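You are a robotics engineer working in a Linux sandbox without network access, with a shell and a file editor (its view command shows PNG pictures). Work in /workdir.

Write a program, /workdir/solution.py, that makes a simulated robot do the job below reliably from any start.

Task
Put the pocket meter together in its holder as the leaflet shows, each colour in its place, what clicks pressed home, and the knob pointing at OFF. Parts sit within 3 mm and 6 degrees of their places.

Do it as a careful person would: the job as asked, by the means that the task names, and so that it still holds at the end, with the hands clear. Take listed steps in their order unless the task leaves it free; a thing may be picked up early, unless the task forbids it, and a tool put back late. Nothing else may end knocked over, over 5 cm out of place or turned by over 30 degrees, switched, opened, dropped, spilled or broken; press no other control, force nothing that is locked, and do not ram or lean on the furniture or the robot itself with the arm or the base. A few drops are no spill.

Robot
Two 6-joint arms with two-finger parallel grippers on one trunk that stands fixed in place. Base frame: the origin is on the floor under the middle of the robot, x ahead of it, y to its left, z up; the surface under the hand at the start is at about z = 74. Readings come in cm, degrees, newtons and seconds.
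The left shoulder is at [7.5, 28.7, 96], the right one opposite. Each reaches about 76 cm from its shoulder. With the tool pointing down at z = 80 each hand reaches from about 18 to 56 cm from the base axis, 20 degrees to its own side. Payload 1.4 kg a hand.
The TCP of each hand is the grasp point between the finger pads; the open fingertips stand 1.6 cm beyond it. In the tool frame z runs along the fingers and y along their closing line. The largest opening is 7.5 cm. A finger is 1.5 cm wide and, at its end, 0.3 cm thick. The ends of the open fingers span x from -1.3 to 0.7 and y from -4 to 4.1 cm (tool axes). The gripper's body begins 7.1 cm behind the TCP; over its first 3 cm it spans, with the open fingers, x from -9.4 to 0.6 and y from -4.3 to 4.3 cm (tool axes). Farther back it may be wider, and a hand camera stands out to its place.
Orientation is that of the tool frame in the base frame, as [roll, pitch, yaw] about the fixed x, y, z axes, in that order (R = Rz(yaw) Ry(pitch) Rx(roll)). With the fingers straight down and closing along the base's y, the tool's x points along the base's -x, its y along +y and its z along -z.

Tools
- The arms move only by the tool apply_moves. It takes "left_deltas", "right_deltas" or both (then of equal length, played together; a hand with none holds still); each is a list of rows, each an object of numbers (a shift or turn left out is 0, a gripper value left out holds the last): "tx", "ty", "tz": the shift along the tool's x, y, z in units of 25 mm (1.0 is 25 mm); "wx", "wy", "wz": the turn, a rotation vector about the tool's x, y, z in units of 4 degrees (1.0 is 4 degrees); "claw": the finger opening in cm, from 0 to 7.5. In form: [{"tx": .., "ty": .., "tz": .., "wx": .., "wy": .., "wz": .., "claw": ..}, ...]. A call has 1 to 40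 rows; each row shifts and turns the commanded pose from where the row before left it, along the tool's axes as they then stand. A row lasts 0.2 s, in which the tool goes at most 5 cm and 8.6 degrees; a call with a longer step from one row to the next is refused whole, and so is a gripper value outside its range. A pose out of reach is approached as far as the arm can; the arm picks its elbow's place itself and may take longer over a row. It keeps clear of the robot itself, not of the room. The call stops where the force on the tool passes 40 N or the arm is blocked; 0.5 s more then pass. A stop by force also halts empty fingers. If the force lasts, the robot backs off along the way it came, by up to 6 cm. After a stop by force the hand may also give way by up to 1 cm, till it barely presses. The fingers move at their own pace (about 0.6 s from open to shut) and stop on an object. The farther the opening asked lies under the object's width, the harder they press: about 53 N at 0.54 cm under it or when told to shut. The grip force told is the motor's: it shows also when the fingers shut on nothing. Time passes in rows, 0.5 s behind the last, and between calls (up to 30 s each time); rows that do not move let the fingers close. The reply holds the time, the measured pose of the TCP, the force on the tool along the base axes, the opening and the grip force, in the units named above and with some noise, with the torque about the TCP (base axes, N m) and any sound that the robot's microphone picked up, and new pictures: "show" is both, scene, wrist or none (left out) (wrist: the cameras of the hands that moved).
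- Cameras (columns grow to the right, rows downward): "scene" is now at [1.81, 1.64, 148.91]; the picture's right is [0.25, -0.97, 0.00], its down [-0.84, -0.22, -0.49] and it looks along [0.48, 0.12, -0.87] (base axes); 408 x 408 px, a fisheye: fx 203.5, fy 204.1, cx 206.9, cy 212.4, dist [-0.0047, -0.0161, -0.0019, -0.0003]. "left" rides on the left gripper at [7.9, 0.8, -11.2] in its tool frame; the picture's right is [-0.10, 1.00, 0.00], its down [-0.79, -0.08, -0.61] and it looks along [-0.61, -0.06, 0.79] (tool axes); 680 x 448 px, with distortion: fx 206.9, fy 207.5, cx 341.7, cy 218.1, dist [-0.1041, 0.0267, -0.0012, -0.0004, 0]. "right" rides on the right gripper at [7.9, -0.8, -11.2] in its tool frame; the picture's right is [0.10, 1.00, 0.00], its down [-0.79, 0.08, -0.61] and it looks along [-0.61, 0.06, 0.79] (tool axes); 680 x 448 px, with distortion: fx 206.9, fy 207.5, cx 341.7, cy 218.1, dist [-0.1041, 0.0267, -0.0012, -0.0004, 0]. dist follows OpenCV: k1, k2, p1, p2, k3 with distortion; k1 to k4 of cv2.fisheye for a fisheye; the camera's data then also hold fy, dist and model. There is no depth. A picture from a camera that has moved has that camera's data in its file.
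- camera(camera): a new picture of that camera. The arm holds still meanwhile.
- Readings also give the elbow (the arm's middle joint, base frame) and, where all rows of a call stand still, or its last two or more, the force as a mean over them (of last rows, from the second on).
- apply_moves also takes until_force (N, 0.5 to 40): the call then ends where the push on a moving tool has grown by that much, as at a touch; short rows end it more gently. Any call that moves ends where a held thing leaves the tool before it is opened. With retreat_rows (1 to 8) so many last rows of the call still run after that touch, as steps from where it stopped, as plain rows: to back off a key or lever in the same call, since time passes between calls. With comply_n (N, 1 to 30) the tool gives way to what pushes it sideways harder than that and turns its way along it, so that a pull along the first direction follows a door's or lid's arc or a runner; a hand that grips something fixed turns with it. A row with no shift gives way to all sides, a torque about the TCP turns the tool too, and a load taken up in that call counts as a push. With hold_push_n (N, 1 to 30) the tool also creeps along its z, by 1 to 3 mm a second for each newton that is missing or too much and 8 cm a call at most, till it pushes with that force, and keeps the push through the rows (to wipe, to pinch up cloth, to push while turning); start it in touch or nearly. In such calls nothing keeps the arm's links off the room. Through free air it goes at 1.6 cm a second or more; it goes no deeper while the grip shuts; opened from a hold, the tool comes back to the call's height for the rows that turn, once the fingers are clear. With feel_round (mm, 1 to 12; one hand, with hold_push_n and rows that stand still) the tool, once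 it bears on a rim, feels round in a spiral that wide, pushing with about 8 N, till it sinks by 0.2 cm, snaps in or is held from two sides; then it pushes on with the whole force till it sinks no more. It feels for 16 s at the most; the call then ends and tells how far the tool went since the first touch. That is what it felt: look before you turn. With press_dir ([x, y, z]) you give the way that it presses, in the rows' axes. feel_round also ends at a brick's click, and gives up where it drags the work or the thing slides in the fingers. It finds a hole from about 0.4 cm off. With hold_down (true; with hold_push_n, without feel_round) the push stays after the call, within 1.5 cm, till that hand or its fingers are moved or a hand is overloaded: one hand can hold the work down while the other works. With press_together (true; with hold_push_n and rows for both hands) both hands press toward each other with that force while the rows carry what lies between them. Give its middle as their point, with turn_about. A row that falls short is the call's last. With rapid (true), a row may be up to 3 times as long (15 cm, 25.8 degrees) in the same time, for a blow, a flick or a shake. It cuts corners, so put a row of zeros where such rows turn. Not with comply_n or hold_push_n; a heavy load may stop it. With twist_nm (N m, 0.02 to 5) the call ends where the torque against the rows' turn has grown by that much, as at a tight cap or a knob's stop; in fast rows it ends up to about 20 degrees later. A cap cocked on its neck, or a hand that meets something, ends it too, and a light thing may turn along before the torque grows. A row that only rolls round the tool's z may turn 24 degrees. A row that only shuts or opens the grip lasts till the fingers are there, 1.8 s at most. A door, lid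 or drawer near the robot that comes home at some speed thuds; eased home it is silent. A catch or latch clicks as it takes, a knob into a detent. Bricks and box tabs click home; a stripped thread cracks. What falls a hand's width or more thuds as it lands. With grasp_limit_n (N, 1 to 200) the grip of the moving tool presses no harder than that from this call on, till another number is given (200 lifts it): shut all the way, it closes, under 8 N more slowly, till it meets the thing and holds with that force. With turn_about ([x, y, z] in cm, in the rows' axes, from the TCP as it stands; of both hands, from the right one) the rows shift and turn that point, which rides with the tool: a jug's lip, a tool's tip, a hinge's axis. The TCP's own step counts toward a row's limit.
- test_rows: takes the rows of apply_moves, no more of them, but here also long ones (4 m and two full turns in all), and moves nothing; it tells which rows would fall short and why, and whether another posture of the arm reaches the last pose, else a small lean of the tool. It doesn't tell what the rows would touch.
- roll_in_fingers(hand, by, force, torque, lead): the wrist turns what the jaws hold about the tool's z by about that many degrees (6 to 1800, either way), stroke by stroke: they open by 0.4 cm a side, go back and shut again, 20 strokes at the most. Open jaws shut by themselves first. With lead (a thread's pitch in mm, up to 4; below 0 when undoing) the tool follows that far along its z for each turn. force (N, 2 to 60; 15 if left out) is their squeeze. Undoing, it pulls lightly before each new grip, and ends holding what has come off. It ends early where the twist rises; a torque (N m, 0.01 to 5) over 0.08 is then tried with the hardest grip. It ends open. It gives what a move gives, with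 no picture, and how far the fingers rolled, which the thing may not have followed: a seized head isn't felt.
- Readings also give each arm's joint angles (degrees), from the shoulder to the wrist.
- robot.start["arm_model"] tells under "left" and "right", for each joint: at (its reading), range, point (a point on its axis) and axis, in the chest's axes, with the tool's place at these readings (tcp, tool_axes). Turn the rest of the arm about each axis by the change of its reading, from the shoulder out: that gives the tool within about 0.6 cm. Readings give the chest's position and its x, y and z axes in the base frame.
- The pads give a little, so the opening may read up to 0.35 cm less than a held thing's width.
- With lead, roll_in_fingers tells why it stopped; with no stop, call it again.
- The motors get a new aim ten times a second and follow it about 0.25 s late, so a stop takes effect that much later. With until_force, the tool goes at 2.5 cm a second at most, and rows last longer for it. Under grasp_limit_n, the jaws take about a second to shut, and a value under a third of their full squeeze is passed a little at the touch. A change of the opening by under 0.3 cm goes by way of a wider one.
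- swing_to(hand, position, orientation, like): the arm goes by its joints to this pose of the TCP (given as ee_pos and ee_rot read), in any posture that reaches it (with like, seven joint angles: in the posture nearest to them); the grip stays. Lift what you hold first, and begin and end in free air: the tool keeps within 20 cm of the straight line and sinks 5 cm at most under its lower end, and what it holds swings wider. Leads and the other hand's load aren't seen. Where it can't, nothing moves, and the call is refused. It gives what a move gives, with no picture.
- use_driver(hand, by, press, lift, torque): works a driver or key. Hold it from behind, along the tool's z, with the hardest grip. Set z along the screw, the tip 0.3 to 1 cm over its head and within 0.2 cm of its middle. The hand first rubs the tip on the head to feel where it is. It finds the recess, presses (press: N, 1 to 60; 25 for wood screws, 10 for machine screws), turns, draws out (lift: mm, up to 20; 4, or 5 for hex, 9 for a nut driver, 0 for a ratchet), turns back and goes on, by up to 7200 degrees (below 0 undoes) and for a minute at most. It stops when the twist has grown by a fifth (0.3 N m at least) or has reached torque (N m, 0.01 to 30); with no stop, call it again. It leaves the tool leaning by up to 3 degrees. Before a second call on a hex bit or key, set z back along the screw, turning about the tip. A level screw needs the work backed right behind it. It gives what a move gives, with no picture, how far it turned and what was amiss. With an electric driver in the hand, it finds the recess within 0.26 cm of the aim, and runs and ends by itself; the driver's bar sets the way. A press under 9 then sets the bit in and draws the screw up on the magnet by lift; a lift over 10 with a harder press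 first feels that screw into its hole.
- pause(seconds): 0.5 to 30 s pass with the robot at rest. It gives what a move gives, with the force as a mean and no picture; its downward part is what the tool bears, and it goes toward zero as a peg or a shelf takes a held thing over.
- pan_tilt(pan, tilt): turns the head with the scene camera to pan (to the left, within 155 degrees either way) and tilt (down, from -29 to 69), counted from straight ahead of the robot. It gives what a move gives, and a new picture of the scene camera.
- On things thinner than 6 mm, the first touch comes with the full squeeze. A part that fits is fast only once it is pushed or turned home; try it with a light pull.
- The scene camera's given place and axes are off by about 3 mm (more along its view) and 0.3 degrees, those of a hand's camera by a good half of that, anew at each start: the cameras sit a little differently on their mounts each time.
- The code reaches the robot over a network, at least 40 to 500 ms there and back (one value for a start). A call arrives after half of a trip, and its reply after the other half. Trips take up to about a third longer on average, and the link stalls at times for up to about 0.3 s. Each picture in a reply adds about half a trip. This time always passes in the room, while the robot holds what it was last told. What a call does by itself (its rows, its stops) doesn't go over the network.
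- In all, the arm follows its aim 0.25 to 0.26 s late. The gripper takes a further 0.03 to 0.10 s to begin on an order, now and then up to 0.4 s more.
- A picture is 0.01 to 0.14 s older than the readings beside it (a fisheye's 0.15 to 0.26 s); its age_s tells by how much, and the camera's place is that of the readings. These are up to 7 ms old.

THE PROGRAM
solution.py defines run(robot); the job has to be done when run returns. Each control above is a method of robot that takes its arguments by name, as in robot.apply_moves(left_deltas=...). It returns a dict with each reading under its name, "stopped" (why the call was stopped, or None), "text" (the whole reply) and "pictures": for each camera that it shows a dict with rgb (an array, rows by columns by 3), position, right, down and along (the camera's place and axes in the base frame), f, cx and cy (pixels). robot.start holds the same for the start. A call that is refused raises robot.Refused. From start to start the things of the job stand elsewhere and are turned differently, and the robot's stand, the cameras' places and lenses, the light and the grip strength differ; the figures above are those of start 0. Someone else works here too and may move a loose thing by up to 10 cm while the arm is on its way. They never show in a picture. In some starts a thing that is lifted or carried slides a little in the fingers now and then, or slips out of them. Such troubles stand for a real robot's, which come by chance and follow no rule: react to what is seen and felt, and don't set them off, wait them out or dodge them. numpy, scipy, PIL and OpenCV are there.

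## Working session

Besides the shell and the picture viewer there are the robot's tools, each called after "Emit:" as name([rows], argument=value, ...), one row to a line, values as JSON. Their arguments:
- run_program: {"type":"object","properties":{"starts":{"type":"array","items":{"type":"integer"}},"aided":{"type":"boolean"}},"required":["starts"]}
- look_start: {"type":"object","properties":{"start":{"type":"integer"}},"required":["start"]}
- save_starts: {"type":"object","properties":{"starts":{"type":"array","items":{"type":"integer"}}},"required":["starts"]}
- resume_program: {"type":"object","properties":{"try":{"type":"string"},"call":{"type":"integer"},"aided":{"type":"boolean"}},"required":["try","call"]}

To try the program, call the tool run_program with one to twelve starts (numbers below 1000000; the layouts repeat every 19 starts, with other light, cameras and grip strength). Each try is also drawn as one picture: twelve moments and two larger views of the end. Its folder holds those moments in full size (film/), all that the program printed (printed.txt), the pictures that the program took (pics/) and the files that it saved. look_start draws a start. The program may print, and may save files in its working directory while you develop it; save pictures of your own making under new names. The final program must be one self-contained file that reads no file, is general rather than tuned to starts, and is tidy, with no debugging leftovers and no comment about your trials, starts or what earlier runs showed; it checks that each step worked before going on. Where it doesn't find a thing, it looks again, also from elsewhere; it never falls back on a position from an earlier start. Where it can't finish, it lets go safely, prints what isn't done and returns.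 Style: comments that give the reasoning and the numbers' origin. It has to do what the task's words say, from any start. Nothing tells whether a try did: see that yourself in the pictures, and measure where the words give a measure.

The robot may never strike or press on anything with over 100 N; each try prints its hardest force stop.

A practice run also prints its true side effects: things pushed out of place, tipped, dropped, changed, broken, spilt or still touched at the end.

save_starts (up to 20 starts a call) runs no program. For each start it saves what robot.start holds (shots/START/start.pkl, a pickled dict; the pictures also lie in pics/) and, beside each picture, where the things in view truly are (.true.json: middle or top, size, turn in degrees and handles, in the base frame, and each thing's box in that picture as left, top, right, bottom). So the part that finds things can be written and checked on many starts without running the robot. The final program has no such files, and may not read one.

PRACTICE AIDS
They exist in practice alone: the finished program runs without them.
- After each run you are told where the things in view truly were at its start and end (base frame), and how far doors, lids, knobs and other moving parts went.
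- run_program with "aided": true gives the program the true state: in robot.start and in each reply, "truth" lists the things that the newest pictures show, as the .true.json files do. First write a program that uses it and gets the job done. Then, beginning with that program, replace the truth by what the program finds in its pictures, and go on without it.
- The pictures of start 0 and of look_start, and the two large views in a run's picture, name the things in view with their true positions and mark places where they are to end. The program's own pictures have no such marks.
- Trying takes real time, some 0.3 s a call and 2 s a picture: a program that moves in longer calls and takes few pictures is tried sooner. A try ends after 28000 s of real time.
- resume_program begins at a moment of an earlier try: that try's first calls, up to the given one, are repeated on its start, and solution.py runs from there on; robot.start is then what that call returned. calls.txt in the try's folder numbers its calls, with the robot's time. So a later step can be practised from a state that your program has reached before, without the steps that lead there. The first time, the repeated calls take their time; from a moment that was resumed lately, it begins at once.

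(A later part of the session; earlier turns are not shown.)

```bash
cd /workdir; cat src/g_plan.py; cat dev/main.py; cat dev/mk.sh
```

```text
# ---------------------------------------------------------------- where each part belongs, and how it is held

class Part:
    """base, seat: the thing that it goes on, and where on that
    entry: how far above its seat it first meets something that it must fit
    point, depth: its spot between the pads, and how far the fingertips reach below that
    widths: its width for each yaw of the hand that has faces to grip
    shifts: how far along its faces the fingers may be set"""

    def __init__(self, base, seat, entry, point, depth, widths, shifts=(0,), clicks=True):
        self.base, self.seat, self.entry, self.clicks = base, pose(seat), entry, clicks
        self.point, self.depth, self.widths, self.shifts = point, depth, widths, shifts

    def tool(self, yaw, lean, shift):
        """The tool's pose in the part's frame. The more it leans, the nearer the part lies to the
        fingertips' lower corner, so that the pads still cover it."""
        x = 0.008 * lean
        drop = (0.6 - abs(x)) * abs(np.sin(np.radians(lean)))
        z = FINGER[0, 0] - (self.depth - drop) / np.cos(np.radians(lean))
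        return flat(*self.point, yaw) @ hand((shift, 0, 0), 0, lean) @ pose((-x, 0, -z))


def all_round(diameter):
    return dict.fromkeys(range(0, 360, 15), diameter)


# In the leaflet's order, with its colours and sides.
PARTS = {
    'battery': Part('holder', (-3.0, 0, 0.81), 2.25, (0, 0, 1.25), 0.55, {0: 4.9, 90: 2.62, 180: 4.9, 270: 2.62}),
    'board': Part('holder', (0, 0, 2.62), 0.45, (0.6, 0, 0.7), 0.4, all_round(0.68), clicks=False),
    'white fuse': Part('board', (-3.39, 1.3, 0.56), 0.45, (0, 0, 0.31), 0.27, {0: 0.6, 180: 0.6}, (0, -0.12, -0.24, -0.36)),
    'orange fuse': Part('board', (-3.39, -1.3, 0.56), 0.45, (0, 0, 0.31), 0.27, {0: 0.6, 180: 0.6}, (0, -0.12, -0.24, -0.36)),
    'white button': Part('board', (6.6, 1.3, 1.0), 0.56, (0, 0, 0.85), 0.45, all_round(1.08)),
    'black button': Part('board', (6.6, -1.3, 1.0), 0.56, (0, 0, 0.85), 0.45, all_round(1.08)),
    'rotor': Part('board', (0.6, 0, 0.18), 0.95, (0, 0, 0.97), 0.42, all_round(1.55), clicks=False),
    'display': Part('board', (4.2, 0, 0.16), 0.35, (0, 0, 0.95), 0.35, {0: 4.4, 90: 2.4, 180: 4.4, 270: 2.4}, clicks=False),
    'front shell': Part('holder', (0, 0, 2.8), 0.85, (0, 0, 1.2), 0.6, {0: 6.0, 180: 6.0}),
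    'knob': Part('front shell', (0.58, 0, 1.15), 0.65, (0, 0, 1.7), 0.42, {0: 0.9, 90: 2.8, 180: 0.9, 270: 2.8}),
    'black collar': Part('front shell', (-6.6, 1.3, 1.8), 0.62, (0, 0, 0.65), 0.35, all_round(1.56)),
    'red collar': Part('front shell', (-6.6, -1.3, 1.8), 0.62, (0, 0, 0.65), 0.35, all_round(1.56)),
}
LEANS = (-24, -12, 0, 8, 16, 24, 30, 36)
TRAVEL = TABLE + 7.5        # the finished meter, the tallest thing in the way, stands 6.1 high
RELAY_COST = 12             # what setting a part down on the way counts for, against cramped grips
MARGINS, MARGIN_COSTS = (0, 0.08, 0.16, 0.24, 0.32), (np.inf, 20, 8, 3, 1, 0)
FINGER_POINTS = np.array([(x, y, z) for a, b, count in ((0, 1, 14), (1, 2, 8))
                          for z, x0, x1, y0, y1 in np.linspace(FINGER[a], FINGER[b], count)
                          for x in np.linspace(x0, x1, 9) for y in (y0, y1)])
# Corners of the gripper's body, the camera and the wrist.
HAND_POINTS = np.array([(x, s * y, z) for s in SIDES for x, y, z in
                        ((-9.4, 5.0, -6.5), (0.9, 5.0, -6.5), (-9.4, 6.5, -12), (10.5, 3.0, -9.5), (-9.4, 4.5, -22))])


def symmetries(name):
    return range(0, 360, 15 if name in ROUND else 180 if name in TWO_WAY else 360)


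def aloft(T, bodies):
    """The tool's pose raised so that hand and load clear all on the table."""
    return raised(T, max(0, TRAVEL - min(apply(T @ own, shape.points)[:, 2].min() for shape, own in bodies)))


def outside(thing, points):
    """How far the nearest of some points lies outside a convex thing, at least."""
    planes = thing.shape.solids[0].planes
    return (apply(inv(thing.T), points) @ planes[:, :3].T + planes[:, 3]).max(1).min()


def relief(bodies, xs, ys):
    """Heights above the table over a grid."""
    points = np.stack(np.meshgrid(xs, ys, [0], indexing='ij'), -1).reshape(-1, 3)
    return np.maximum(heights(bodies, points) - TABLE, -9).reshape(len(xs), len(ys))


def round_patch(radius):
    return cv2.getStructuringElement(cv2.MORPH_ELLIPSE, (2 * round(radius) + 1,) * 2)


class Site:
    """A pose of a part, and what it costs to have a hand on it there. The surroundings are kept
    as heights along the part's own upright, since that is the way the fingers come and go."""
    CELL, HALF = 0.08, 80

    def __init__(self, bench, name, T, entry=0.0):
        self.name, self.part, self.T, self.entry = name, PARTS[name], T, entry
        self.leaflet, self.strains, self.squeezes = bench.things.get('leaflet'), {}, {}
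        level = flat(0, 0, TABLE) @ inv(T)
        steps = self.CELL * np.arange(-self.HALF, self.HALF + 1)
        top = relief([(thing.shape, level @ thing.T) for thing in bench.things.values() if thing.name != name], steps, steps)
        self.reliefs = [cv2.dilate(top, round_patch(margin / self.CELL)) + min(margin, 0.1) for margin in MARGINS]

    def cost(self, arm, grip, width):
        """For a grip (yaw, lean, shift), with the fingers so far open."""
        if (arm, grip) not in self.strains:
            self.strains[arm, grip] = self.strain(arm, self.part.tool(*grip))
        if np.isinf(self.strains[arm, grip]):
            return np.inf
        if (grip, width) not in self.squeezes:
            self.squeezes[grip, width] = self.squeeze(self.part.tool(*grip), width)
        return self.strains[arm, grip] + self.squeezes[grip, width]

    def squeeze(self, H, width):
        points = apply(H, np.vstack([(FINGER_POINTS + (0, width / 2, 0)) * (1, side, 1) for side in SIDES]))
        i, j = (points[:, :2] / self.CELL + self.HALF).round().astype(int).clip(0, 2 * self.HALF).T
        return MARGIN_COSTS[sum((points[:, 2] > top[i, j]).all() for top in self.reliefs)]

    def strain(self, arm, H):
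        """An arm likes room to its joints' limits, a bent elbow and a straight wrist."""
        T = self.T @ H
        room = arm.room(T)
        if room < 3:
            return np.inf
        room = min(room, arm.room(aloft(T, [(SHAPES[self.name], inv(H))])) + 2)
        corners = apply(T, HAND_POINTS)
        if room < 3 or corners[:, 2].min() < TRAVEL - 2.5 or self.leaflet and outside(self.leaflet, corners) < 1.0:
            return np.inf
        q = arm.joints(T)
        return (max(0, 14 - room) / 4) ** 2 + (max(0, 65 - q[2]) / 15) ** 2 + (q[5] / 70) ** 2 + ((q[4] - 90) / 25) ** 2


class Plan:
    """The cheapest way for one arm to take a part at one site and to put it down at another,
    where it lies turned against them by `turns`. H is the tool's pose in the part's frame."""

    def __init__(self, arms, source, target, turns=(0, 0)):
        part, self.cost, self.source, self.target = source.part, np.inf, source, target
        for arm, lean, shift in itertools.product(arms, LEANS, part.shifts):
            # At about 12 degrees of lean the wrist stands right over the fingertips.
            own = ((lean - 12) / 12) ** 2 + 3 * abs(shift)
            for yaw, width in part.widths.items():
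                taking, spare = min((price + source.cost(arm, ((yaw + turns[0]) % 360, lean, shift), width + spare), spare)
                                    for spare, price in ((1.0, 0), (0.7, 1), (0.4, 4)))
                if own + taking >= self.cost:
                    continue
                putting, spin = min((target.cost(arm, ((yaw + turns[1] + spin) % 360, lean, shift), width + 0.2), spin)
                                    for spin in symmetries(source.name))
                if own + taking + putting < self.cost:
                    self.cost, self.arm, self.H = own + taking + putting, arm, part.tool(yaw, lean, shift)
                    self.spin, self.grip = flat(0, 0, 0, turns[1] + spin), ((yaw + turns[1] + spin) % 360, lean, shift)
                    self.goal, self.first_grip = target.T @ self.spin, ((yaw + turns[0]) % 360, lean, shift)
                    self.width, self.opening = width, width + spare
                    self.info = (arm.side, round(self.cost, 1), 'yaw', round(yaw_of(source.T) + yaw) % 360, round(yaw_of(self.goal) + yaw) % 360, 'lean', lean, spare, shift, self.goal[:3, 3].round(1))  #DBG

    def turn_back(self):
        """Makes the place where the part was taken its goal."""
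        self.final, self.target, self.grip, self.goal = False, self.source, self.first_grip, self.source.T


def resting_places(bench, name):
    """Free level spots on the table or the parts boards, first those that both arms reach best,
    as (extra cost, site). The knob stands best in its ring; elsewhere it balances on its stem."""
    cell = 0.25
    xs, ys = np.arange(26, 56, cell), np.arange(-20, 24, cell)
    top = relief(bodies_of([thing for thing in bench.things.values() if thing.name != name]), xs, ys)
    patch = round_patch((np.hypot(*SHAPES[name].size[:2]) / 2 + 0.7) / cell)
    free = (cv2.dilate(top, patch) - cv2.erode(top, patch) < 0.05) & (top > -0.1) & (top < 0.9)
    spots = []
    for i, j in sorted(np.argwhere(free), key=lambda ij: np.hypot(xs[ij[0]] - 39, 0.7 * ys[ij[1]])):
        if len(spots) < 5 and all(np.hypot(xs[i] - x, ys[j] - y) > 5 for x, y, _ in spots):
            spots.append((xs[i], ys[j], TABLE + top[i, j]))
    places = [(10 * (name == 'knob'), Site(bench, name, pose(spot))) for spot in spots]
    in_ring = bench['mat'].T @ pose((*RING, 0.88))
    if name == 'knob' and all(norm(gap(thing.T, in_ring)[:2]) > thing.shape.radius + 1.5
                              for thing in bench.loose() if thing.name != name):
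        places.append((0, Site(bench, name, in_ring, 0.68)))
    return places


def make_plan(bench, arms, name):
    """Straight to the seat if that comes easy; else to a place where the part can be taken anew."""
    part = PARTS[name]
    source, seat = Site(bench, name, bench[name].T, 0.7), Site(bench, name, bench[part.base].T @ part.seat, part.entry)
    best = Plan(arms, source, seat)
    best.final, least = True, best.cost
    if least > RELAY_COST + 2 and name in ON_MAT:
        for extra, place in resting_places(bench, name):
            for turn in range(0, symmetries(name).step, 15):
                first = Plan(arms, source, place, (0, turn))
                if first.cost + extra + RELAY_COST < least:
                    total = first.cost + extra + RELAY_COST + Plan(arms, place, seat, (turn, 0)).cost
                    if total < least:
                        best, best.final, least = first, False, total
    best.total = least  #DBG
    if np.isinf(least):
        raise Failure('no arm can take it from where it lies')
    return best


def snapshot(job, tag):
    def thing(t): return {k: v for k, v in t.__dict__.items() if k != 'shape'}
    arms = [{k: (thing(v) if k == 'held' and v else v) for k, v in a.__dict__.items() if k not in ('robot', 'reply')} for a in job.arms]
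    pickle.dump((REC.n, {k: thing(t) for k, t in job.bench.things.items()}, arms, job.active and job.active.side), open(f'state_{tag}.pkl', 'wb'))
    log('SNAP', tag, 'call', REC.n)
def restore(robot, path):
    n, things, arms, active = pickle.load(open(path, 'rb'))
    def thing(d):
        t = Thing(d['name'], d['T']); t.__dict__.update(d); return t
    job = Job.__new__(Job); job.robot = robot; robot.n = n; job.bench = Bench(); job.bench.things = {k: thing(d) for k, d in things.items()}
    job.arms = []
    for d in arms:
        a = Arm.__new__(Arm); a.__dict__.update(d); a.robot = robot; a.held = a.held and thing(a.held); job.arms.append(a)
    job.left, job.right = job.arms; job.active = active and getattr(job, active)
    return job
def run(robot):
    global REC
    REC = robot = Rec(robot)
    cfg = json.load(open('/workdir/dev/cfg.json'))
    try:
        if cfg.get('state'): job = restore(robot, cfg['state'])
        else:
            job = Job(robot); job.survey()
        for name in list(PARTS)[:cfg.get('upto', 99)]:
            if name in job.bench.things and job.bench[name].seated: continue
            snapshot(job, name.replace(' ', '_'))
            job.fit(name)
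        snapshot(job, 'end')
        job.view_from(job.active, job.bench['holder'].T[:3, 3] + (0, 0, 4), 10)
    except Exception:
        log(traceback.format_exc()); print(traceback.format_exc()[-300:])
#!/bin/bash
# mk.sh extra.py : development build
cd /workdir; cat src/[a-z]_*.py dev/harness.py "$@" > solution.py; python -m py_compile solution.py && wc -l solution.py
```

```bash
cd /workdir; cat src/h_job.py
```

```text
# ---------------------------------------------------------------- the job

GRIP_FORCE = 25
HOVER = 1.2                 # fingertips that have come down to this height over their grip touch nothing yet
GAP = 0.7                   # degrees of shoulder, about 5 mm, left to go while a part is lined up
# Where to aim beside the seat, try by try, in the tool's axes: the camera is least sure along x.
SEEKING = ((0, 0), (0, 0), (0.09, 0), (-0.09, 0), (0, 0.07), (0, -0.07))


class Job:
    def __init__(self, robot):
        self.robot, self.bench = robot, Bench()
        self.arms = self.left, self.right = Arm(robot, 'left'), Arm(robot, 'right')
        self.active = None

    # ---- getting about

    @staticmethod
    def parked(arm):
        """Out at the arm's own side, clear of the other arm and of the scene camera's view."""
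        return hand((24, 48 * arm.sign, 98), 45 * arm.sign)

    def travel(self, arm, T, **options):
        """Up, across, and to a stop above T."""
        here = arm.place()
        up = aloft(here, arm.bodies())
        arm.through([up] * int(norm(gap(up, here)) > 0.3) + [aloft(T, arm.bodies())], **options)

    def use(self, arm):
        if self.active not in (arm, None):
            self.travel(self.active, self.parked(self.active))
        self.active = arm
        return arm

    def view_from(self, arm, point, distance):
        """Looks at a point on the table, or as nearly at it as the arm reaches."""
        towards = np.r_[(point - shoulder(arm.sign))[:2], 0]
        yaw = 0.5 * np.degrees(np.arctan2(towards[1], towards[0]))
        for back, lean in itertools.product(range(0, 30, 4), (10, 15, 20, 25, 30, 35, 5, 0, -5)):
            T = hand(point - back * towards / norm(towards), yaw, lean) @ pose((0, 0, -distance))
            if arm.room(T) > 8 and outside(self.bench['leaflet'], apply(T, HAND_POINTS)) > 3:
                self.travel(self.use(arm), T, claw=7.5)
                return self.bench.look(arm)
        return None

    # ---- finding things

    def survey(self):
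        bench = self.bench
        for arm in self.arms:
            arm.swing(self.parked(arm))
        view = View(self.robot.pan_tilt(pan=12, tilt=60)['pictures']['scene'])
        view.balance(bodies_of(bench.but()), np.array([40, 20, TABLE]))
        holder = bench.things['holder'] = bench.find_furniture(view, 'holder', np.array([45, 8]), 22)
        holder.spread, bench['table'].T = 1e-6 * np.eye(6), holder.T
        for name, offset, reach in (('mat', (-3, -17, 0), 12), ('tray', (-3, 17, 0), 12), ('leaflet', (29, 4, 0), 16)):
            bench.things[name] = bench.find_furniture(view, name, apply(holder.T, offset), reach)
        for arm, support, names in ((self.left, 'tray', ON_TRAY), (self.right, 'mat', ON_MAT)):
            middle = apply(bench[support].T, (0, 0, 1))
            # The first picture shows the holder too, and so teaches the arm where it truly is.
            self.view_from(arm, (middle + holder.T[:3, 3]) / 2, 20)
            for shift in (0, -6, 6):
                view = self.view_from(arm, middle + (shift, 0, 0), 15)
                for name in names:
                    if view and bench.trust(name) < 1.15:
                        bench.find(view, name, middle, 12.5 if support == 'mat' else 8)
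                if min(bench.trust(name) for name in names) >= 1.15:
                    break

    def search(self, name):
        """Looks for a part from above its last place, and then from above all the others."""
        bench = self.bench
        home = bench['tray' if name in ON_TRAY else 'mat'].T
        spots = [bench[name].T[:3, 3] * (1, 1, 0) + (0, 0, TABLE + 1)] if name in bench.things else []
        spots += [apply(home, (x, 0, 1)) for x in (0, -7, 7)] + [apply(bench['holder'].T, (x, 0, 1)) for x in (0, -14)]
        for spot in spots:
            view = self.view_from(self.left if spot[1] > 4 else self.right, spot, 13)
            if bench.trust(name) or view and bench.find(view, name, spot, 12):
                return
        raise Failure('it is nowhere to be seen')

    # ---- taking a part

    def pick(self, name):
        """Takes a part up, and gives the plan for it."""
        bench = self.bench
        for _ in range(6):
            if not bench.trust(name):
                self.search(name)
            plan, planned = make_plan(bench, self.arms, name), {thing.name: thing.T for thing in bench.loose()}
            log('PLAN', name, plan.final, plan.info)  #DBG
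            arm = self.use(plan.arm)
            self.travel(arm, bench[name].T @ plan.H, claw=plan.opening)
            if self.reach_for(name, plan, planned) and self.grasp(name, plan):
                return plan
        raise Failure('it could not be gripped')

    def undisturbed(self, name, planned):
        """Whether the part and its neighbours still lie as they did for the plan."""
        bench = self.bench
        if not bench.trust(name):
            return False
        near = [thing for thing in bench.loose() if norm(gap(thing.T, bench[name].T)[:2]) < 6]
        return all(thing.name in planned and norm(gap(thing.T, planned[thing.name]) * (1, 1, 1, 0.05, 0.05, 0.05)) < 0.5
                   for thing in near)

    def reach_for(self, name, plan, planned):
        """Brings the open fingers down round the part."""
        bench, arm = self.bench, plan.arm
        for height, pace in ((HOVER, 2.0), (0, 0.6)):
            if not (bench.look(arm) and self.undisturbed(name, planned)):
                return False
            arm.through([bench[name].T @ pose((0, 0, height)) @ plan.H], pace)
        T = bench[name].T @ plan.H
        log('  down', gap(arm.place(), T))  #DBG
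        if gap(arm.place(), T)[2] > 0.4:        # a finger has landed on something
            return False
        arm.trim(T, np.eye(4), 0.1, 30 if name in ROUND else 2, rise=0.08)
        log('  trimmed', gap(arm.place(), T))  #DBG
        return True

    def grasp(self, name, plan):
        """Shuts the fingers, measures the part in them while it still lies, and lifts it."""
        bench, arm, part = self.bench, plan.arm, PARTS[name]
        arm.claw(0, grasp_limit_n=GRIP_FORCE)
        log('  shut', arm.width, plan.width, arm.reply[arm.side + '_grip_force'])  #DBG
        lying = bench[name].T
        if not plan.width - 0.3 < arm.width < plan.width + 0.2:
            arm.claw(plan.opening)
            return False
        H = plan.H
        if len(part.widths) > 4:        # a round grip leaves the part's turn as it is
            H = flat(*part.point, yaw_of(inv(lying) @ arm.place() @ inv(H))) @ inv(pose(part.point)) @ H
        # The pads centre the part and set it square; it keeps its place along them.
        slip = gap(inv(arm.place()) @ lying @ H, np.eye(4)) * (1, 0, 1, 0, 1, 0)
        arm.held, arm.grip = bench.things.pop(name), nudge(np.eye(4), slip) @ inv(H)
        view = bench.look(arm)
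        if view:
            before = arm.grip  #DBG
            arm.grip = bench.fit_load(view, arm, (0.06, 0.02, 0.03, 0.5, 1, 2 if name == 'board' else 0.5)).T
            log('  grip', 'slip', slip, 'fit', gap(arm.grip, before), 'dz', gap(arm.load(), lying))  #DBG
        arm.through([pose(lying[:3, 2] * 1.5) @ arm.place()], 0.6)
        return True

    # ---- putting it down

    def watch_load(self, plan):
        """Looks at the seat, and whether the part still lies in the fingers as it did."""
        bench, arm = self.bench, plan.arm
        if arm.width < plan.width - 0.3:
            raise Interrupted('the part has left the tool')
        view = bench.look(arm)
        if view:
            # Only a big part shows its tilt well.
            tilt = 6 if arm.held.shape.radius > 1.8 else 1.5
            steady = bench.fit_load(view, arm, (0.02, 0.01, 0.01, 0.2, 0.3, 0.5))
            slid = bench.fit_load(view, arm, (0.2, 0.02, 0.4, 0.5, tilt, 3))
            log('  load', steady.score, gap(steady.T, arm.grip), slid.score, gap(slid.T, arm.grip), 'SLID' * (slid.score > steady.score + 0.15))  #DBG
            arm.grip = (slid if slid.score > steady.score + 0.15 else steady).T

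    def goal(self, name, plan):
        part = PARTS[name]
        return self.bench[part.base].T @ part.seat @ plan.spin if plan.final else plan.goal

    def line_up(self, name, plan, offset):
        """Brings the load to where a turn of the shoulder alone takes it into the mouth of its seat."""
        arm = plan.arm
        heading = 30 if name in ROUND else np.degrees(0.04 / arm.held.shape.radius)
        for _ in range(5):
            mouth = pose(offset) @ raised(self.goal(name, plan), plan.target.entry)
            turns = arm.turns_to(mouth, arm.grip, heading)[0]
            if abs(turns[LIFT] - GAP - 0.1) > 0.5 or np.abs(turns[3:]).max() > 1.5:
                arm.through([arm.place(arm.joints(mouth @ inv(arm.grip)) - GAP * ONLY_LIFT)], 2.0)
            elif not arm.trim(mouth, arm.grip, 0.04 if plan.final else 0.08, heading):
                return
            self.watch_load(plan)

    def insert(self, name, plan, offset):
        """One try at the seat; tells whether the part went home."""
        arm, part = plan.arm, PARTS[name]
        self.line_up(name, plan, offset)
        goal, arm.snapped = pose(offset) @ self.goal(name, plan), False
        state = lambda tag: log('  ' + tag, gap(arm.load(), goal), arm.reply[arm.side + '_contact_force'], arm.width, arm.snapped)  #DBG
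        home = arm.sink(goal, plan.target.entry, 3 if plan.final else 1)
        state('in')  #DBG
        # The arm bends, so that it reads about 0.25 mm too low for each newton.
        height = gap(arm.load(), goal)[2]
        if not plan.final:
            return height < 0.3
        if not part.clicks:
            return height < 0.07
        for force in (7, 12, 17):
            if not arm.snapped and height < min(part.entry - 0.2, 0.8):
                arm.press(home, force)
                state(f'press{force}')  #DBG
        return arm.snapped

    def put(self, name, plan):
        """Takes the held part to its goal and leaves it there. Tells whether it got there."""
        arm = plan.arm
        self.travel(arm, self.goal(name, plan) @ inv(arm.grip))
        for x, y in SEEKING:
            self.watch_load(plan)
            tool = arm.place()
            if self.insert(name, plan, (x * tool[:3, 0] + y * tool[:3, 1]) * (1, 1, 0)):
                self.release(name, plan)
                return True
            arm.through([raised(arm.place(), self.goal(name, plan)[2, 3] + plan.target.entry + 0.7 - arm.load()[2, 3])], 1.0)
        return False

    def let_go(self, arm):
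        """Enters the load as lying where the hand has it."""
        thing, thing.T = arm.held, arm.load()
        arm.held, self.bench.things[thing.name] = None, thing
        thing.spread = np.diag(np.square(LYING))
        return thing

    def release(self, name, plan):
        """Opens as far as the neighbours allow, draws back, and looks whether the part sits."""
        bench, arm = self.bench, plan.arm
        spare = next((s for s in (1.0, 0.7, 0.45) if plan.target.squeeze(PARTS[name].tool(*plan.grip), plan.width + s) <= 3), 0.3)
        arm.ease()
        thing = self.let_go(arm)
        thing.T, thing.seated = self.goal(name, plan), plan.final
        if plan.final:
            thing.spread = np.diag(np.square((0.06, 0.06, 0.06, 0.5, 0.5, 1e-3 if name in ROUND else 1.5)))
        arm.claw(plan.width + spare)
        arm.through([raised(arm.place(), 1.5), raised(arm.place(), 3.5)], 1.0)
        view = bench.look(arm)
        if plan.final and view:
            seen = Thing(name, thing.T, (0.1, 0.1, 0.3, 4, 4, 2))
            adjust(view, [seen], bench.but(name), rounds=((5, 3), (2, 2)))
            log('SEAT', name, arm.snapped, thing.score, thing.points, gap(thing.T, self.goal(name, plan)), seen.score, gap(seen.T, self.goal(name, plan)))  #DBG
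            off = np.linalg.norm(apply(seen.T, seen.shape.points) - apply(self.goal(name, plan), seen.shape.points), axis=1).max()
            if not arm.snapped if PARTS[name].clicks else off > 0.3 and seen.score > thing.score + 0.1:
                log('NOT SEATED', name)  #DBG
                thing.T, thing.spread, thing.seated = seen.T, seen.spread, False

    def fit(self, name):
        """Gets a part home, and starts anew from wherever it is when that goes wrong."""
        plan = None
        for _ in range(10):
            try:
                if not (plan and plan.arm.held):
                    plan = self.pick(name)
                if not self.put(name, plan):
                    log('BACK', name)  #DBG
                    plan.turn_back()
            except Interrupted as stop:
                log('INTERRUPTED', name, stop)  #DBG
                if self.active.held and 'left the tool' in str(stop):
                    self.let_go(self.active).missed = True
            if name in self.bench.things and self.bench[name].seated:
                return
        raise Failure('it would not go home')
```

```bash
cd /workdir; cat src/f_bench.py; cat dev/harness.py
```

```text
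# ---------------------------------------------------------------- what lies where

LYING = (0.3, 0.3, 0.02, 0.3, 0.3, 10)                  # doubt about a new pose on a known support
ANYHOW = (0.3, 0.3, 0.15, 12, 12, 12)                   # and on an unknown one
CREEP = np.diag(np.square((0.01, 0.01, 0.001, 0.01, 0.01, 0.1)))       # added between two pictures


class Failure(Exception):
    """A step can't be done."""


def upright_turns(name):
    period = 15 if name in ROUND else 180 if name in TWO_WAY else 360
    return [flat(0, 0, 0, yaw) for yaw in range(0, period, 15)]


def heights(bodies, points, sense=1):
    """The top of the bodies over points, or (sense -1) their underside; infinite beside them."""
    eye = np.r_[points.mean(0)[:2], TABLE + sense * 3000]
    rays = np.c_[points[:, :2], np.full(len(points), TABLE)] - eye
    rays /= np.linalg.norm(rays, axis=1)[:, None]
    return eye[2] + rays[:, 2] * cast(bodies, eye, rays)[0]


def lift_to_rest(shape, T, bodies):
    """By how much a shape must rise to rest on the bodies; it takes the lowest place within 2 mm."""
    steps = np.arange(-shape.radius, shape.radius, max(0.15, shape.radius / 25))
    points = apply(T, shape.middle) + np.stack(np.meshgrid(steps, steps, [0]), -1).reshape(-1, 3)
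    under = heights([(shape, T)], points, -1)
    points, under = points[np.isfinite(under)], under[np.isfinite(under)]
    return min((heights(bodies, points + (x, y, 0)) - under).max() for x in (-0.2, 0, 0.2) for y in (-0.2, 0, 0.2))


class Bench:
    """The things on the table. Its frame is the base frame as the scene camera places the holder."""

    def __init__(self):
        self.things = {'table': Thing('table', flat(40, 0, TABLE))}

    def __getitem__(self, name):
        return self.things[name]

    def but(self, *names):
        return [thing for name, thing in self.things.items() if name not in names and not thing.missed]

    def find_furniture(self, view, name, centre, reach):
        """Holder, parts boards and leaflet stand on the table and roughly face the robot."""
        shape, others = SHAPES[name], self.but(name)
        level = TABLE + shape.middle[2]
        found = hunt(view, bodies_of(others), shape, [flat(0, 0, 0, yaw) for yaw in range(-30, 31, 6)],
                     np.r_[centre[:2], level], reach)
        if not found:
            return None
        thing = Thing(name, found[0][1], (1, 1, 1e-3, 1e-3, 1e-3, 5))
        adjust(view, [thing], others, rounds=((4, 3), (2, 2)))
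        log('furniture', name, found[0][0], thing.score, thing.T[:3, 3], yaw_of(thing.T))  #DBG
        # The scene camera is good to some 3 mm and a degree between neighbouring things.
        thing.spread = np.diag(np.square((0.3, 0.3, 1e-3, 1e-3, 1e-3, 1.5)))
        return thing

    def trust(self, name):
        return self[name].trust if name in self.things and not self[name].missed else 0.0

    def loose(self):
        return [thing for thing in self.but() if thing.name in ON_MAT + ON_TRAY and not thing.seated]

    def set_down(self, view, name, T):
        """Moves a pose along the line of sight until the part rests on what stands fast."""
        shape = SHAPES[name]
        fast = bodies_of(self.but(name, *[thing.name for thing in self.loose()]))
        for _ in range(3):
            sight = apply(T, shape.middle) - view.T[:3, 3]
            T = pose(sight * lift_to_rest(shape, T, fast) / sight[2]) @ T
        return T

    def find(self, view, name, centre, reach):
        """Searches a picture for a part within reach of a point on the table, and enters it."""
        shape, others = SHAPES[name], self.but(name)
        loose = bodies_of([thing for thing in self.loose() if thing.name != name])
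        home = self['tray' if name in ON_TRAY else 'mat']
        found = []
        for merit, T in hunt(view, bodies_of(others), shape, upright_turns(name), np.r_[centre[:2], home.T[2, 3] + 0.8 + shape.middle[2]], reach):
            # Off its own parts board a find has to be twice as clear.
            at_home = (np.abs(apply(inv(home.T), T[:3, 3])) < home.shape.size / 2)[:2].all()
            found.append((merit if at_home else merit / 2, T))
        tried = []
        for merit, T in sorted(found, key=lambda entry: -entry[0])[:20]:
            if len(tried) == 5 or merit < 0.55 * max([m for m, _ in tried], default=0):
                break
            T = self.set_down(view, name, T)
            sight = apply(T, shape.middle) - view.T[:3, 3]
            if cast(loose, view.T[:3, 3], sight[None] / norm(sight))[2][0] < 0 \
                    and all(norm(gap(T, t.T)[:2]) > 0.6 or abs(gap(T, t.T)[5]) > 25 for _, t in tried):
                tried.append((merit, Thing(name, T, LYING)))
                adjust(view, [tried[-1][1]], others, rounds=((4, 3), (2, 2)))
        if not tried:
            log('find', name, 'nothing')  #DBG
            return False
        merit, best = max(tried, key=lambda entry: entry[1].score + entry[0])
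        best = self.settle(view, best)
        log('find', name, 'merit', merit, 'score', best.score, best.points, best.T[:3, 3], yaw_of(best.T), tilt_of(best.T), np.round([(m, t.score) for m, t in tried], 2).tolist())  #DBG
        best.trust = best.score + merit
        if best.score < 0.5 or best.trust < max(0.9, self.trust(name)):
            return False
        self.things[name] = best
        return True

    def settle(self, view, best):
        """Tries whether a part leans on something, or lies the other way round."""
        name, others, level = best.name, self.but(best.name), best
        if best.score < 0.65 and best.points > 80 and name in ON_MAT:
            middle = apply(level.T, level.shape.middle)
            for tilt in ((0, 0), (20, 0), (-20, 0), (0, 20), (0, -20)):
                thing = Thing(name, pose(middle, (*tilt, 0)) @ pose(-middle) @ level.T, ANYHOW)
                adjust(view, [thing], others, rounds=((6, 4), (4, 3)))
                thing = Thing(name, self.set_down(view, name, thing.T), ANYHOW)
                adjust(view, [thing], others, rounds=((3, 2),))
                if thing.score > max(best.score, level.score + 0.15):
                    best = thing
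        if name not in ROUND + TWO_WAY:
            flipped = best.T @ flat(*2 * best.shape.middle[:2], 0, 180)
            around = apply(best.T, best.shape.points)
            if misfit(view, bodies_of(others) + [(best.shape, flipped)], around) < misfit(view, bodies_of(others + [best]), around):
                best = Thing(name, flipped, LYING if tilt_of(flipped) < 3 else ANYHOW)
                adjust(view, [best], others, rounds=((4, 3), (2, 2)))
        return best

    def align(self, view):
        """Coarse: moves the view so that the furniture appears where it stands."""
        best, start = (-1, view.T), view.T
        for name in sorted(FURNITURE, key=lambda name: norm(self[name].T[:3, 3] - start[:3, 3]))[:2]:
            view.T, thing = start, self[name]
            for _, T in hunt(view, bodies_of([self['table']]), thing.shape, [flat(0, 0, 0, yaw_of(thing.T) + a) for a in range(-12, 13, 4)],
                             apply(thing.T, thing.shape.middle), 7)[:1]:
                view.T = thing.T @ inv(T) @ start
                copies = [Thing(name, self[name].T, (0.2, 0.2, 1e-3, 1e-3, 1e-3, 1)) for name in FURNITURE]
                adjust(view, copies, self.but(*FURNITURE), (view.T, np.diag(np.square((2, 2, 2, 4, 4, 4)))), ((12, 8), (5, 3)))
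                best = max(best, (mean_score(copies), view.T), key=lambda entry: entry[0])
        view.T = best[1]

    def look(self, arm):
        """Takes a picture with a hand's camera and corrects the arm, its load and the things in view."""
        view = arm.picture()
        _, spread = camera = view.T, view.spread
        view.balance(bodies_of(self.but()), apply(arm.place(), (0, 0, 4)) * (1, 1, 0) + (0, 0, TABLE))
        near = [thing for thing in self.but('table', 'leaflet')
                if norm(thing.T[:3, 3] - view.T[:3, 3]) < 24 + 2 * thing.shape.radius]
        before = [(thing.T, thing.spread + CREEP * (thing.name != 'holder')) for thing in near]
        # How far the picture may lie from what is expected, in pixels at 20 cm.
        doubt = view.focal[0] * np.sqrt(np.trace(spread[:3, :3]) / 400 + np.radians(1) ** 2 * np.trace(spread[3:, 3:]))
        for coarse in ((doubt > 10), True):
            view.T = camera[0]
            for thing, (T, thing.spread) in zip(near, before):
                thing.T = T
            if coarse:
                self.align(view)
            adjust(view, near, self.but(*[thing.name for thing in near]), camera,
                   ((9, 6), (4, 3), (2, 2)) if doubt > 3 else ((5, 3), (2, 2)))
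            score = mean_score([thing for thing in near if thing.name in FURNITURE or thing.seated])
            log('look', arm.side, 'doubt', doubt, 'score', score, 'off', gap(view.T @ inv(arm.mount), camera[0] @ inv(arm.mount)), {t.name: (round(t.score, 2), t.points) for t in near if t.score < 0.55 and t.points > 9})  #DBG
            if score > 0.4:
                arm.learn(view)
                self.review(view, [thing for thing in near if thing.name not in FURNITURE])
                return view
        for thing, (T, thing.spread) in zip(near, before):
            thing.T = T
        return None

    def review(self, view, things):
        """Looks for parts that are not where they were: first nudged, then moved by up to 11 cm."""
        for old in things:
            if old.score > 0.5 or old.points < 25:
                continue
            if old.seated:
                thing = Thing(old.name, old.T, (0.1, 0.1, 0.2, 2, 2, 2))
                adjust(view, [thing], self.but(old.name), rounds=((5, 3), (2, 2)))
                log('review seated', old.name, old.score, thing.score, gap(thing.T, old.T))  #DBG
                if thing.score > max(0.55, old.score + 0.12):
                    old.T, old.spread = thing.T, thing.spread
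                continue
            thing = Thing(old.name, old.T, LYING if tilt_of(old.T) < 3 else ANYHOW)
            adjust(view, [thing], self.but(old.name), rounds=((7, 4), (3, 2)))
            thing = self.settle(view, thing)
            log('review', old.name, old.score, thing.score, gap(thing.T, old.T))  #DBG
            if thing.score > max(0.55, old.score + 0.1):
                thing.trust, self.things[old.name] = old.trust, thing
            elif old.score < 0.33:
                old.missed = True
                self.find(view, old.name, old.T[:3, 3], 11)

    def fit_load(self, view, arm, sigma):
        """Measures the held part against the camera. Gives it as a thing in the tool's frame."""
        tool, riders = view.T @ inv(arm.mount), view.riders
        thing = Thing(arm.held.name, tool @ arm.grip)
        axes = block_diag(tool[:3, :3], tool[:3, :3])
        thing.spread = axes @ np.diag(np.square(sigma)) @ axes.T
        view.riders = riders[:3]
        # The fingers leave a quarter to a half of the light between them; 3 cm away all is back.
        darkest = min(0.2 + 0.07 * arm.width, 0.45)
        view.shade = lambda points: np.interp(apply(inv(tool), points)[:, 0], (0, 1, 3), (darkest, 0.58, 1))
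        adjust(view, [thing], self.but(), rounds=((6, 4), (3, 2), (2,)) if max(sigma) > 3 else ((3, 2), (2,)))
        view.riders, view.shade, thing.T = riders, None, inv(tool) @ thing.T
        return thing


def mean_score(things):
    return sum(thing.score * thing.points for thing in things) / max(sum(thing.points for thing in things), 30)


# ---------------------------------------------------------------- development harness
import os, pickle, time, json, sys, traceback
np.set_printoptions(suppress=True, linewidth=220, precision=2)
cv2.setNumThreads(1)
class Rec:
    """Counts and records the calls."""
    def __init__(s, robot, n=0):
        s.robot, s.start, s.Refused, s.n, s.t = robot, robot.start, robot.Refused, n, 0
        s.f = open('calls.pkl', 'wb'); s.dump('start', {}, robot.start)
    def dump(s, name, kw, r):
        r = dict(r)
        if r.get('pictures'): r['pictures'] = {c: {k: v for k, v in p.items() if k != 'rgb'} for c, p in r['pictures'].items()}
        pickle.dump((s.n, name, kw, r), s.f); s.f.flush()
    def __getattr__(s, name):
        if name.startswith('_'): raise AttributeError(name)
        def call(**kw):
            try: r = getattr(s.robot, name)(**kw)
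            except s.Refused as e:
                log('REFUSED', name, e); raise
            s.n += 1; s.t = r.get('t', s.t); s.dump(name, kw, r)
            if r.get('stopped'): log('STOPPED', r['stopped'])
            extra = {k: r[k] for k in r if k not in s.start and 'joints allow' not in k and 'mean force' not in k}
            if extra and name not in ('test_rows', 'camera'): log('EXTRA', extra)
            return r
        return call
REC = None
def log(*a):
    with open('log.txt', 'a') as f:
        print(f'[{REC.n} {REC.t:.0f}s cpu{time.process_time():.0f}]' if REC else '', *[round(x, 2) if isinstance(x, float) else x for x in a], file=f)
def start_number(): return int(os.getcwd().split('start')[-1].split('_')[0])
```

```bash
cd /workdir; cat src/d_vision.py
```

```text
# ---------------------------------------------------------------- pictures

# Brightness and two colour differences; these weigh more, as shade and glare change them less.
CHANNELS = np.array([[0.33, 0.34, 0.33], [0.8, -0.8, 0.0], [-0.4, -0.4, 0.8]], np.float32)
DAMPED = np.array([0.5, 1, 1], np.float32)
ACROSS = np.arange(-3.75, 4, 0.5)       # where, in pixels, an edge's expected profile is sampled


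class View:
    """One picture, its lens, and the camera's pose (right, down, along), first as it was read."""

    def __init__(self, picture):
        self.rgb = np.asarray(picture['rgb'], np.float32)
        self.image = self.rgb @ CHANNELS.T
        self.focal = np.array([picture['f'], picture.get('fy', picture['f'])])
        self.centre = np.array([picture['cx'], picture['cy']])
        self.dist = np.asarray(picture['dist'], float)
        self.fisheye = picture['model'] == 'fisheye'
        self.T = np.eye(4)
        self.T[:3, :3] = Rotation.from_matrix(np.c_[picture['right'], picture['down'], picture['along']]).as_matrix()
        self.T[:3, 3] = picture['position']
        self.riders = []        # (shape, pose in the camera's frame) of what moves with the camera
        self.shade = None

    def riding(self):
        return [(shape, self.T @ T) for shape, T in self.riders]

    def balance(self, bodies, about):
        """Takes out exposure and colour cast, going by what should be seen within 18 cm of a point."""
        steps = np.linspace(-18, 18, 25)
        points = about + np.array([(x, y, 0) for x in steps for y in steps])
        pixels = self.project(points)
        pixels = pixels[self.shows(pixels)]
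        if len(pixels) > 40:
            _, colours, which = cast(bodies + self.riding(), self.T[:3, 3], self.rays(pixels))
            bright = (which < len(bodies)) & (np.nan_to_num(colours).min(1) > 75)
            if bright.sum() > 20:
                self.rgb = self.rgb / np.median(self.sample(self.rgb, pixels[None])[0, bright] / colours[bright], axis=0)
                self.rgb = self.rgb.astype(np.float32)
                self.image = self.rgb @ CHANNELS.T

    def bend(self, n):
        x, y = n[..., 0], n[..., 1]
        r2 = x * x + y * y
        if self.fisheye:
            angle = np.arctan(np.sqrt(r2) + 1e-9)
            return n * (angle * np.polyval([*self.dist[::-1], 1], angle ** 2) / (np.sqrt(r2) + 1e-9))[..., None]
        k1, k2, p1, p2, k3 = self.dist
        scale = 1 + r2 * (k1 + r2 * (k2 + r2 * k3))
        return np.stack([x * scale + 2 * p1 * x * y + p2 * (r2 + 2 * x * x),
                         y * scale + 2 * p2 * x * y + p1 * (r2 + 2 * y * y)], -1)

    def project(self, points):
        local = apply(inv(self.T), points)
        return self.bend(local[..., :2] / np.maximum(local[..., 2:], 0.05)) * self.focal + self.centre

    def rays(self, pixels):
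        K = np.array([[self.focal[0], 0, self.centre[0]], [0, self.focal[1], self.centre[1]], [0, 0, 1]])
        pixels = np.asarray(pixels, float).reshape(-1, 1, 2)
        if self.fisheye:
            n = cv2.fisheye.undistortPoints(pixels, K, self.dist)
        else:
            n = cv2.undistortPointsIter(pixels, K, self.dist, None, None, (cv2.TERM_CRITERIA_COUNT, 15, 0))
        rays = np.c_[n.reshape(-1, 2), np.ones(len(n))] @ self.T[:3, :3].T
        return rays / np.linalg.norm(rays, axis=1)[:, None]

    def on_level(self, pixels, z):
        rays = self.rays(pixels)
        return self.T[:3, 3] + rays * ((z - self.T[2, 3]) / rays[:, 2])[:, None]

    def shows(self, pixels, margin=4):
        """Inside the picture, and not in the hand cameras' far corners, which are smeared."""
        size = np.array(self.rgb.shape[1::-1])
        return ((pixels > margin) & (pixels < size - 1 - margin)).all(-1) \
            & (np.linalg.norm((pixels - self.centre) / self.focal, axis=-1) < 1.45)

    def sample(self, image, pixels):
        """Values at a two-dimensional array of pixels."""
        return cv2.remap(image, pixels.astype(np.float32), None, cv2.INTER_LINEAR, borderMode=cv2.BORDER_REPLICATE)


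class Trace:
    """Points on those edges of bodies[index] that a view should show, each with the change of
    colour that is expected across it."""

    def __init__(self, view, bodies, index):
        shape, T = bodies[index]
        eye = view.T[:3, 3]
        a, b, n1, n2 = shape.edges.transpose(1, 0, 2)
        to_eye = apply(inv(T), eye) - a
        front1, front2 = (to_eye * n1).sum(1) > 0, (to_eye * n2).sum(1) > 0
        outline_or_crease = (front1 != front2) | (front1 & ((n1 * n2).sum(1) < 0.8))
        length = np.linalg.norm(b - a, axis=1) * view.focal[0] / np.linalg.norm(to_eye, axis=1)
        ends = np.cumsum(length * outline_or_crease)
        spacing = max(1.5, np.sqrt(ends[-1]) / 12)      # pixels; big things need no dense trace
        marks = np.arange(spacing / 2, ends[-1], spacing)
        edge = np.searchsorted(ends, marks)
        points = b[edge] + (a - b)[edge] * ((ends[edge] - marks) / length[edge])[:, None]
        world = apply(T, points)
        pixels = view.project(world)
        along = view.project(apply(T, points + 1e-3 * (b - a)[edge])) - pixels
        normal = np.c_[-along[:, 1], along[:, 0]] / (np.linalg.norm(along, axis=1)[:, None] + 1e-12)
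        distance = np.linalg.norm(world - eye, axis=1)
        keep = np.flatnonzero(view.shows(pixels))
        keep = keep[cast(bodies, eye, (world[keep] - eye) / distance[keep, None])[0] > distance[keep] - 0.03]
        self.profile = np.zeros((0, len(ACROSS) - 1, 3))
        if len(keep):
            spots = pixels[keep, None] + normal[keep, None] * ACROSS[:, None]
            colours = cast(bodies, eye, view.rays(spots), view.shade)[1].reshape(len(keep), -1, 3)
            self.profile = np.nan_to_num(np.diff(colours @ CHANNELS.T, axis=1))
        clear = np.linalg.norm(self.profile[:, len(ACROSS) // 2 - 1], axis=1) > 12
        keep, self.profile = keep[clear], self.profile[clear]
        self.view, self.points, self.normal, self.pixels = view, points[keep], normal[keep], pixels[keep]
        self.edge = edge[keep]; self.solid = shape.owner[self.edge]  #DBG

    def respond(self, T, reach):
        """Slides each expected profile across its edge, in half pixels to +-reach. Gives the shifts
        and how strongly the picture answers (1: just as expected)."""
        shifts = np.arange(-2 * reach, 2 * reach + 1) / 2
        self.pixels = self.view.project(apply(T, self.points))
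        if not len(self.points):
            return shifts, np.zeros((0, len(shifts)))
        steps = np.arange(ACROSS[0] - reach, ACROSS[-1] + reach + 0.1, 0.5)
        seen = self.view.sample(self.view.image, self.pixels[:, None] + self.normal[:, None] * steps[:, None])
        taps = self.profile * np.exp(-0.5 * ((ACROSS[1:] - 0.25) / 2.0) ** 2)[:, None]

        def slide(change):
            windows = np.lib.stride_tricks.sliding_window_view(change, taps.shape[1], axis=1)
            return gaussian_filter1d(np.einsum('nsck,nkc->ns', windows, taps), 1.0, axis=1, mode='nearest')

        # The same done to the expected profile, blurred as the lens does (about 0.8 px), gives the
        # answer's proper height, and how far neighbouring edges pull its peak aside.
        ideal = slide(gaussian_filter1d(np.pad(self.profile, ((0, 0), (4, 4), (0, 0))), 1.6, axis=1))
        self.strength = np.sqrt(np.maximum(ideal[:, 4], 1e-6))
        self.pull = 0.5 * peak_between(ideal[:, 3], ideal[:, 4], ideal[:, 5])
        return shifts, slide(np.diff(seen, axis=1)) / self.strength[:, None] ** 2

    def measure(self, T, reach):
        """Finds each edge within reach: sets where it lies along its normal, and its weight."""
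        shifts, answer = self.respond(T, reach)
        self.found = self.weight = self.answer = np.zeros(len(answer))
        if not len(answer):
            return
        inner = answer[:, 1:-1]
        peaks = (inner > answer[:, :-2]) & (inner >= answer[:, 2:])
        merit = np.where(peaks, np.minimum(inner, 1.0 + 0.1 * inner) * np.exp(-(shifts[1:-1] / reach) ** 2), 0)
        best, rows = merit.argmax(1) + 1, np.arange(len(answer))
        shift = shifts[best] + 0.5 * peak_between(*(answer[rows, best + k] for k in (-1, 0, 1))) - self.pull
        self.found = (self.pixels * self.normal).sum(1) + shift
        self.answer = np.where(merit.max(1) > 0, answer[rows, best], 0)
        # Edges of under about 30 grey levels (strength 13) count for less; so do weak answers.
        self.weight = np.clip(self.answer * self.strength / 13, 0, 1) ** 2 * np.clip(self.answer * 3 - 0.45, 0, 1)

    def misses(self, T):
        return self.found - (self.view.project(apply(T, self.points)) * self.normal).sum(1)

    def slopes(self, T, about):
        """Pixels along each normal for a shift (cm) of the body and a turn (degrees) about a point."""
        world = apply(T, self.points)
        pixels = self.view.project(world)
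        shift = np.stack([((self.view.project(world + 1e-3 * e) - pixels) * self.normal).sum(1) / 1e-3
                          for e in np.eye(3)], 1)
        return np.c_[shift, np.radians(np.cross(world - about, shift))]

    def score(self, T):
        """The share of the expected edges that the picture shows within about half a pixel."""
        self.measure(T, 2)
        if len(self.points) < 6:
            return 0.0
        weight = np.minimum(self.strength / 20, 1)
        good = np.clip(self.answer * 2, 0, 1) * np.exp(-0.5 * (self.misses(T) / 0.7) ** 2)
        return float(good @ weight / weight.sum())


def peak_between(left, middle, right):
    """The top of a parabola through three values, in steps from the middle one."""
    return np.clip(0.5 * (right - left) / np.maximum(2 * middle - left - right, 1e-9), -1.5, 1.5)


class Thing:
    """Something of known shape, with its pose and the covariance of that (cm, degrees)."""

    def __init__(self, name, T, sigma=(1e-3,) * 6):
        self.name, self.shape, self.T = name, SHAPES[name], T
        self.spread = np.diag(np.square(sigma))
        if name in ROUND:
            self.spread[5, 5] = 1e-6
        self.score, self.points = 0.0, 0        # how well the last picture showed it, on how many edge points
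        self.trust = 0.0                        # how clearly it was found: 0.9 will do, 1.2 is beyond doubt
        self.seated = self.missed = False


def bodies_of(things):
    return [(thing.shape, thing.T) for thing in things]


def adjust(view, things, scenery, camera=None, rounds=((6, 4), (3, 2, 2))):
    """Fits things to their edges by robust least squares, each held to its pose by its spread, and
    the view too if camera gives a pose and a spread for it. Sets new poses, spreads and scores."""
    movers = things + [view] * bool(camera)
    priors = [(thing.T, thing.spread) for thing in things] + [camera] * bool(camera)
    stiff = block_diag(*[np.linalg.inv(spread) for _, spread in priors])
    for reaches in rounds:
        bodies = bodies_of(things + scenery) + view.riding()
        traces = [Trace(view, bodies, i) for i in range(len(things))]
        for reach in reaches:
            for trace, thing in zip(traces, things):
                trace.measure(thing.T, reach)
            J = block_diag(*[trace.slopes(thing.T, thing.T[:3, 3]) for trace, thing in zip(traces, things)])
            if camera:
                J = np.c_[J, -np.vstack([trace.slopes(thing.T, view.T[:3, 3]) for trace, thing in zip(traces, things)])]
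            miss = np.concatenate([trace.misses(thing.T) for trace, thing in zip(traces, things)])
            weight = np.concatenate([trace.weight for trace in traces])
            off = np.concatenate([gap(mover.T, T) for mover, (T, _) in zip(movers, priors)])
            step = np.zeros(len(off))
            for width in np.geomspace(reach, max(0.4, reach / 6), 6):
                # Neighbouring points err together, so each counts as if it were good to 0.6 px only.
                w = weight / (1 + ((miss - J @ step) / width) ** 2) ** 2 / 0.6 ** 2
                information = J.T @ (J * w[:, None]) + stiff
                step = np.linalg.solve(information, J.T @ (w * miss) - stiff @ off)
            for mover, own in zip(movers, step.reshape(-1, 6)):
                mover.T = nudge(mover.T, own)
    spread = np.linalg.inv(information)
    for i, mover in enumerate(movers):
        mover.spread = spread[6 * i:6 * i + 6, 6 * i:6 * i + 6]
    for trace, thing in zip(traces, things):
        thing.score, thing.points = trace.score(thing.T), len(trace.points)


def misfit(view, bodies, around):
    """How badly the bodies' colours match the picture, over a grid that covers some points."""
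    pixels = view.project(around)
    steps = [np.linspace(low, high, 50) for low, high in zip(pixels.min(0), pixels.max(0))]
    pixels = np.stack(np.meshgrid(*steps), -1).reshape(-1, 2)
    colours = cast(bodies + view.riding(), view.T[:3, 3], view.rays(pixels))[1] @ CHANNELS.T
    apart = np.linalg.norm((view.sample(view.image, pixels[None])[0] - colours) * DAMPED, axis=1)
    return np.nansum(np.minimum(apart, 80) * view.shows(pixels))


def hunt(view, known, shape, turns, centre, reach):
    """Looks within reach of a point for spots that the shape, turned in one of the given ways,
    explains better than the known bodies do. Gives (merit, pose), best first; the pose is only
    known up to a shift along the line of sight."""
    eye = view.T[:3, 3]
    distance = norm(centre - eye)
    cell = max(0.8 * distance / view.focal[0], shape.radius / 22)
    half = int((shape.radius + shape.size[2] * 0.5) / cell) + 3
    span = int(reach / cell)
    steps = cell * np.arange(-span - half, span + half + 1)
    grid = centre + np.stack(np.meshgrid(steps, steps, [0], indexing='ij'), -1)[:, :, 0]
    rays = (grid - eye) / np.linalg.norm(grid - eye, axis=-1, keepdims=True)
    pixels = view.project(grid)
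    depth, expected, _ = cast(known + view.riding(), eye, rays.reshape(-1, 3))
    depth = depth.reshape(grid.shape[:2])
    usable = view.shows(pixels) & (depth > 0.6 * np.linalg.norm(grid - eye, axis=-1))
    if shape.size[2] < 10:      # only tall things show against the unknown room
        usable &= np.isfinite(depth)
    seen, expected = view.sample(view.rgb, pixels), np.nan_to_num(expected, nan=128).reshape(grid.shape)
    if shape.radius < 4:
        # Shade and glare are what a small thing's surroundings have in common; hidden spots vote both ways.
        light = np.where(usable[..., None], 100 * seen / (expected + 1), 100 + 50 * (-1) ** np.arange(len(grid))[:, None])
        seen = seen * 100 / cv2.medianBlur(light.clip(55, 160).astype(np.uint8), 4 * half + 1)
    seen = seen @ CHANNELS.T * DAMPED
    unexplained = np.linalg.norm(seen - expected @ CHANNELS.T * DAMPED, axis=-1)
    palette = np.unique([s.colour * shade for s in shape.solids for shade in (1, 0.6)], axis=0) @ CHANNELS.T * DAMPED
    apart = np.linalg.norm(seen - palette[:, None, None], axis=-1)
    gains = ((unexplained - apart) / (unexplained + apart + 6) * usable).astype(np.float32)     # 6: the grain
    promise = cv2.blur(np.maximum(gains.max(0), 0), (max(2, int(shape.size[:2].min() / cell)),) * 2)

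    # The shape looks about the same all over a tile that is a third of the distance wide.
    found = []
    tiles = np.array_split(np.arange(half, half + 2 * span + 1), int(6 * reach / distance) + 1)
    for rows, columns in ((r, c) for r in tiles for c in tiles):
        if promise[np.ix_(rows, columns)].max() < 0.12:
            continue
        i, j = rows[len(rows) // 2], columns[len(columns) // 2]
        window = np.s_[rows[0] - half:rows[-1] + half + 1, columns[0] - half:columns[-1] + half + 1]
        patch = rays[i - half:i + half + 1, j - half:j + half + 1]
        for turn in turns:
            colours = cast([(shape, pose(grid[i, j]) @ turn @ pose(-shape.middle))], eye, patch.reshape(-1, 3))[1]
            inside = np.isfinite(colours[:, 0]).reshape(patch.shape[:2]).astype(np.float32)
            nearest = np.linalg.norm(np.nan_to_num(colours) @ CHANNELS.T * DAMPED - palette[:, None], axis=-1).argmin(0)
            masks = {k: inside * (nearest == k).reshape(inside.shape) for k in np.unique(nearest[inside.ravel() > 0])}
            # Each colour should gain where the shape has it, and lose just outside the outline.
            outside = 1 - cv2.dilate(inside, np.ones((3, 3)))
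            rims = {k: cv2.blur(mask, (7, 7)) * outside for k, mask in masks.items()}
            rim_size = sum(rim.sum() for rim in rims.values())
            merit = sum(cv2.matchTemplate(gains[k][window], masks[k] / inside.sum() - 0.6 * rims[k] / rim_size, cv2.TM_CCORR)
                        for k in masks)
            for a, b in np.argwhere((merit >= cv2.dilate(merit, np.ones((7, 7)))) & (merit > 0.2)):
                found.append((float(merit[a, b]), pose(grid[rows[a], columns[b]]) @ turn @ pose(-shape.middle)))
    return sorted(found, key=lambda entry: -entry[0])
```

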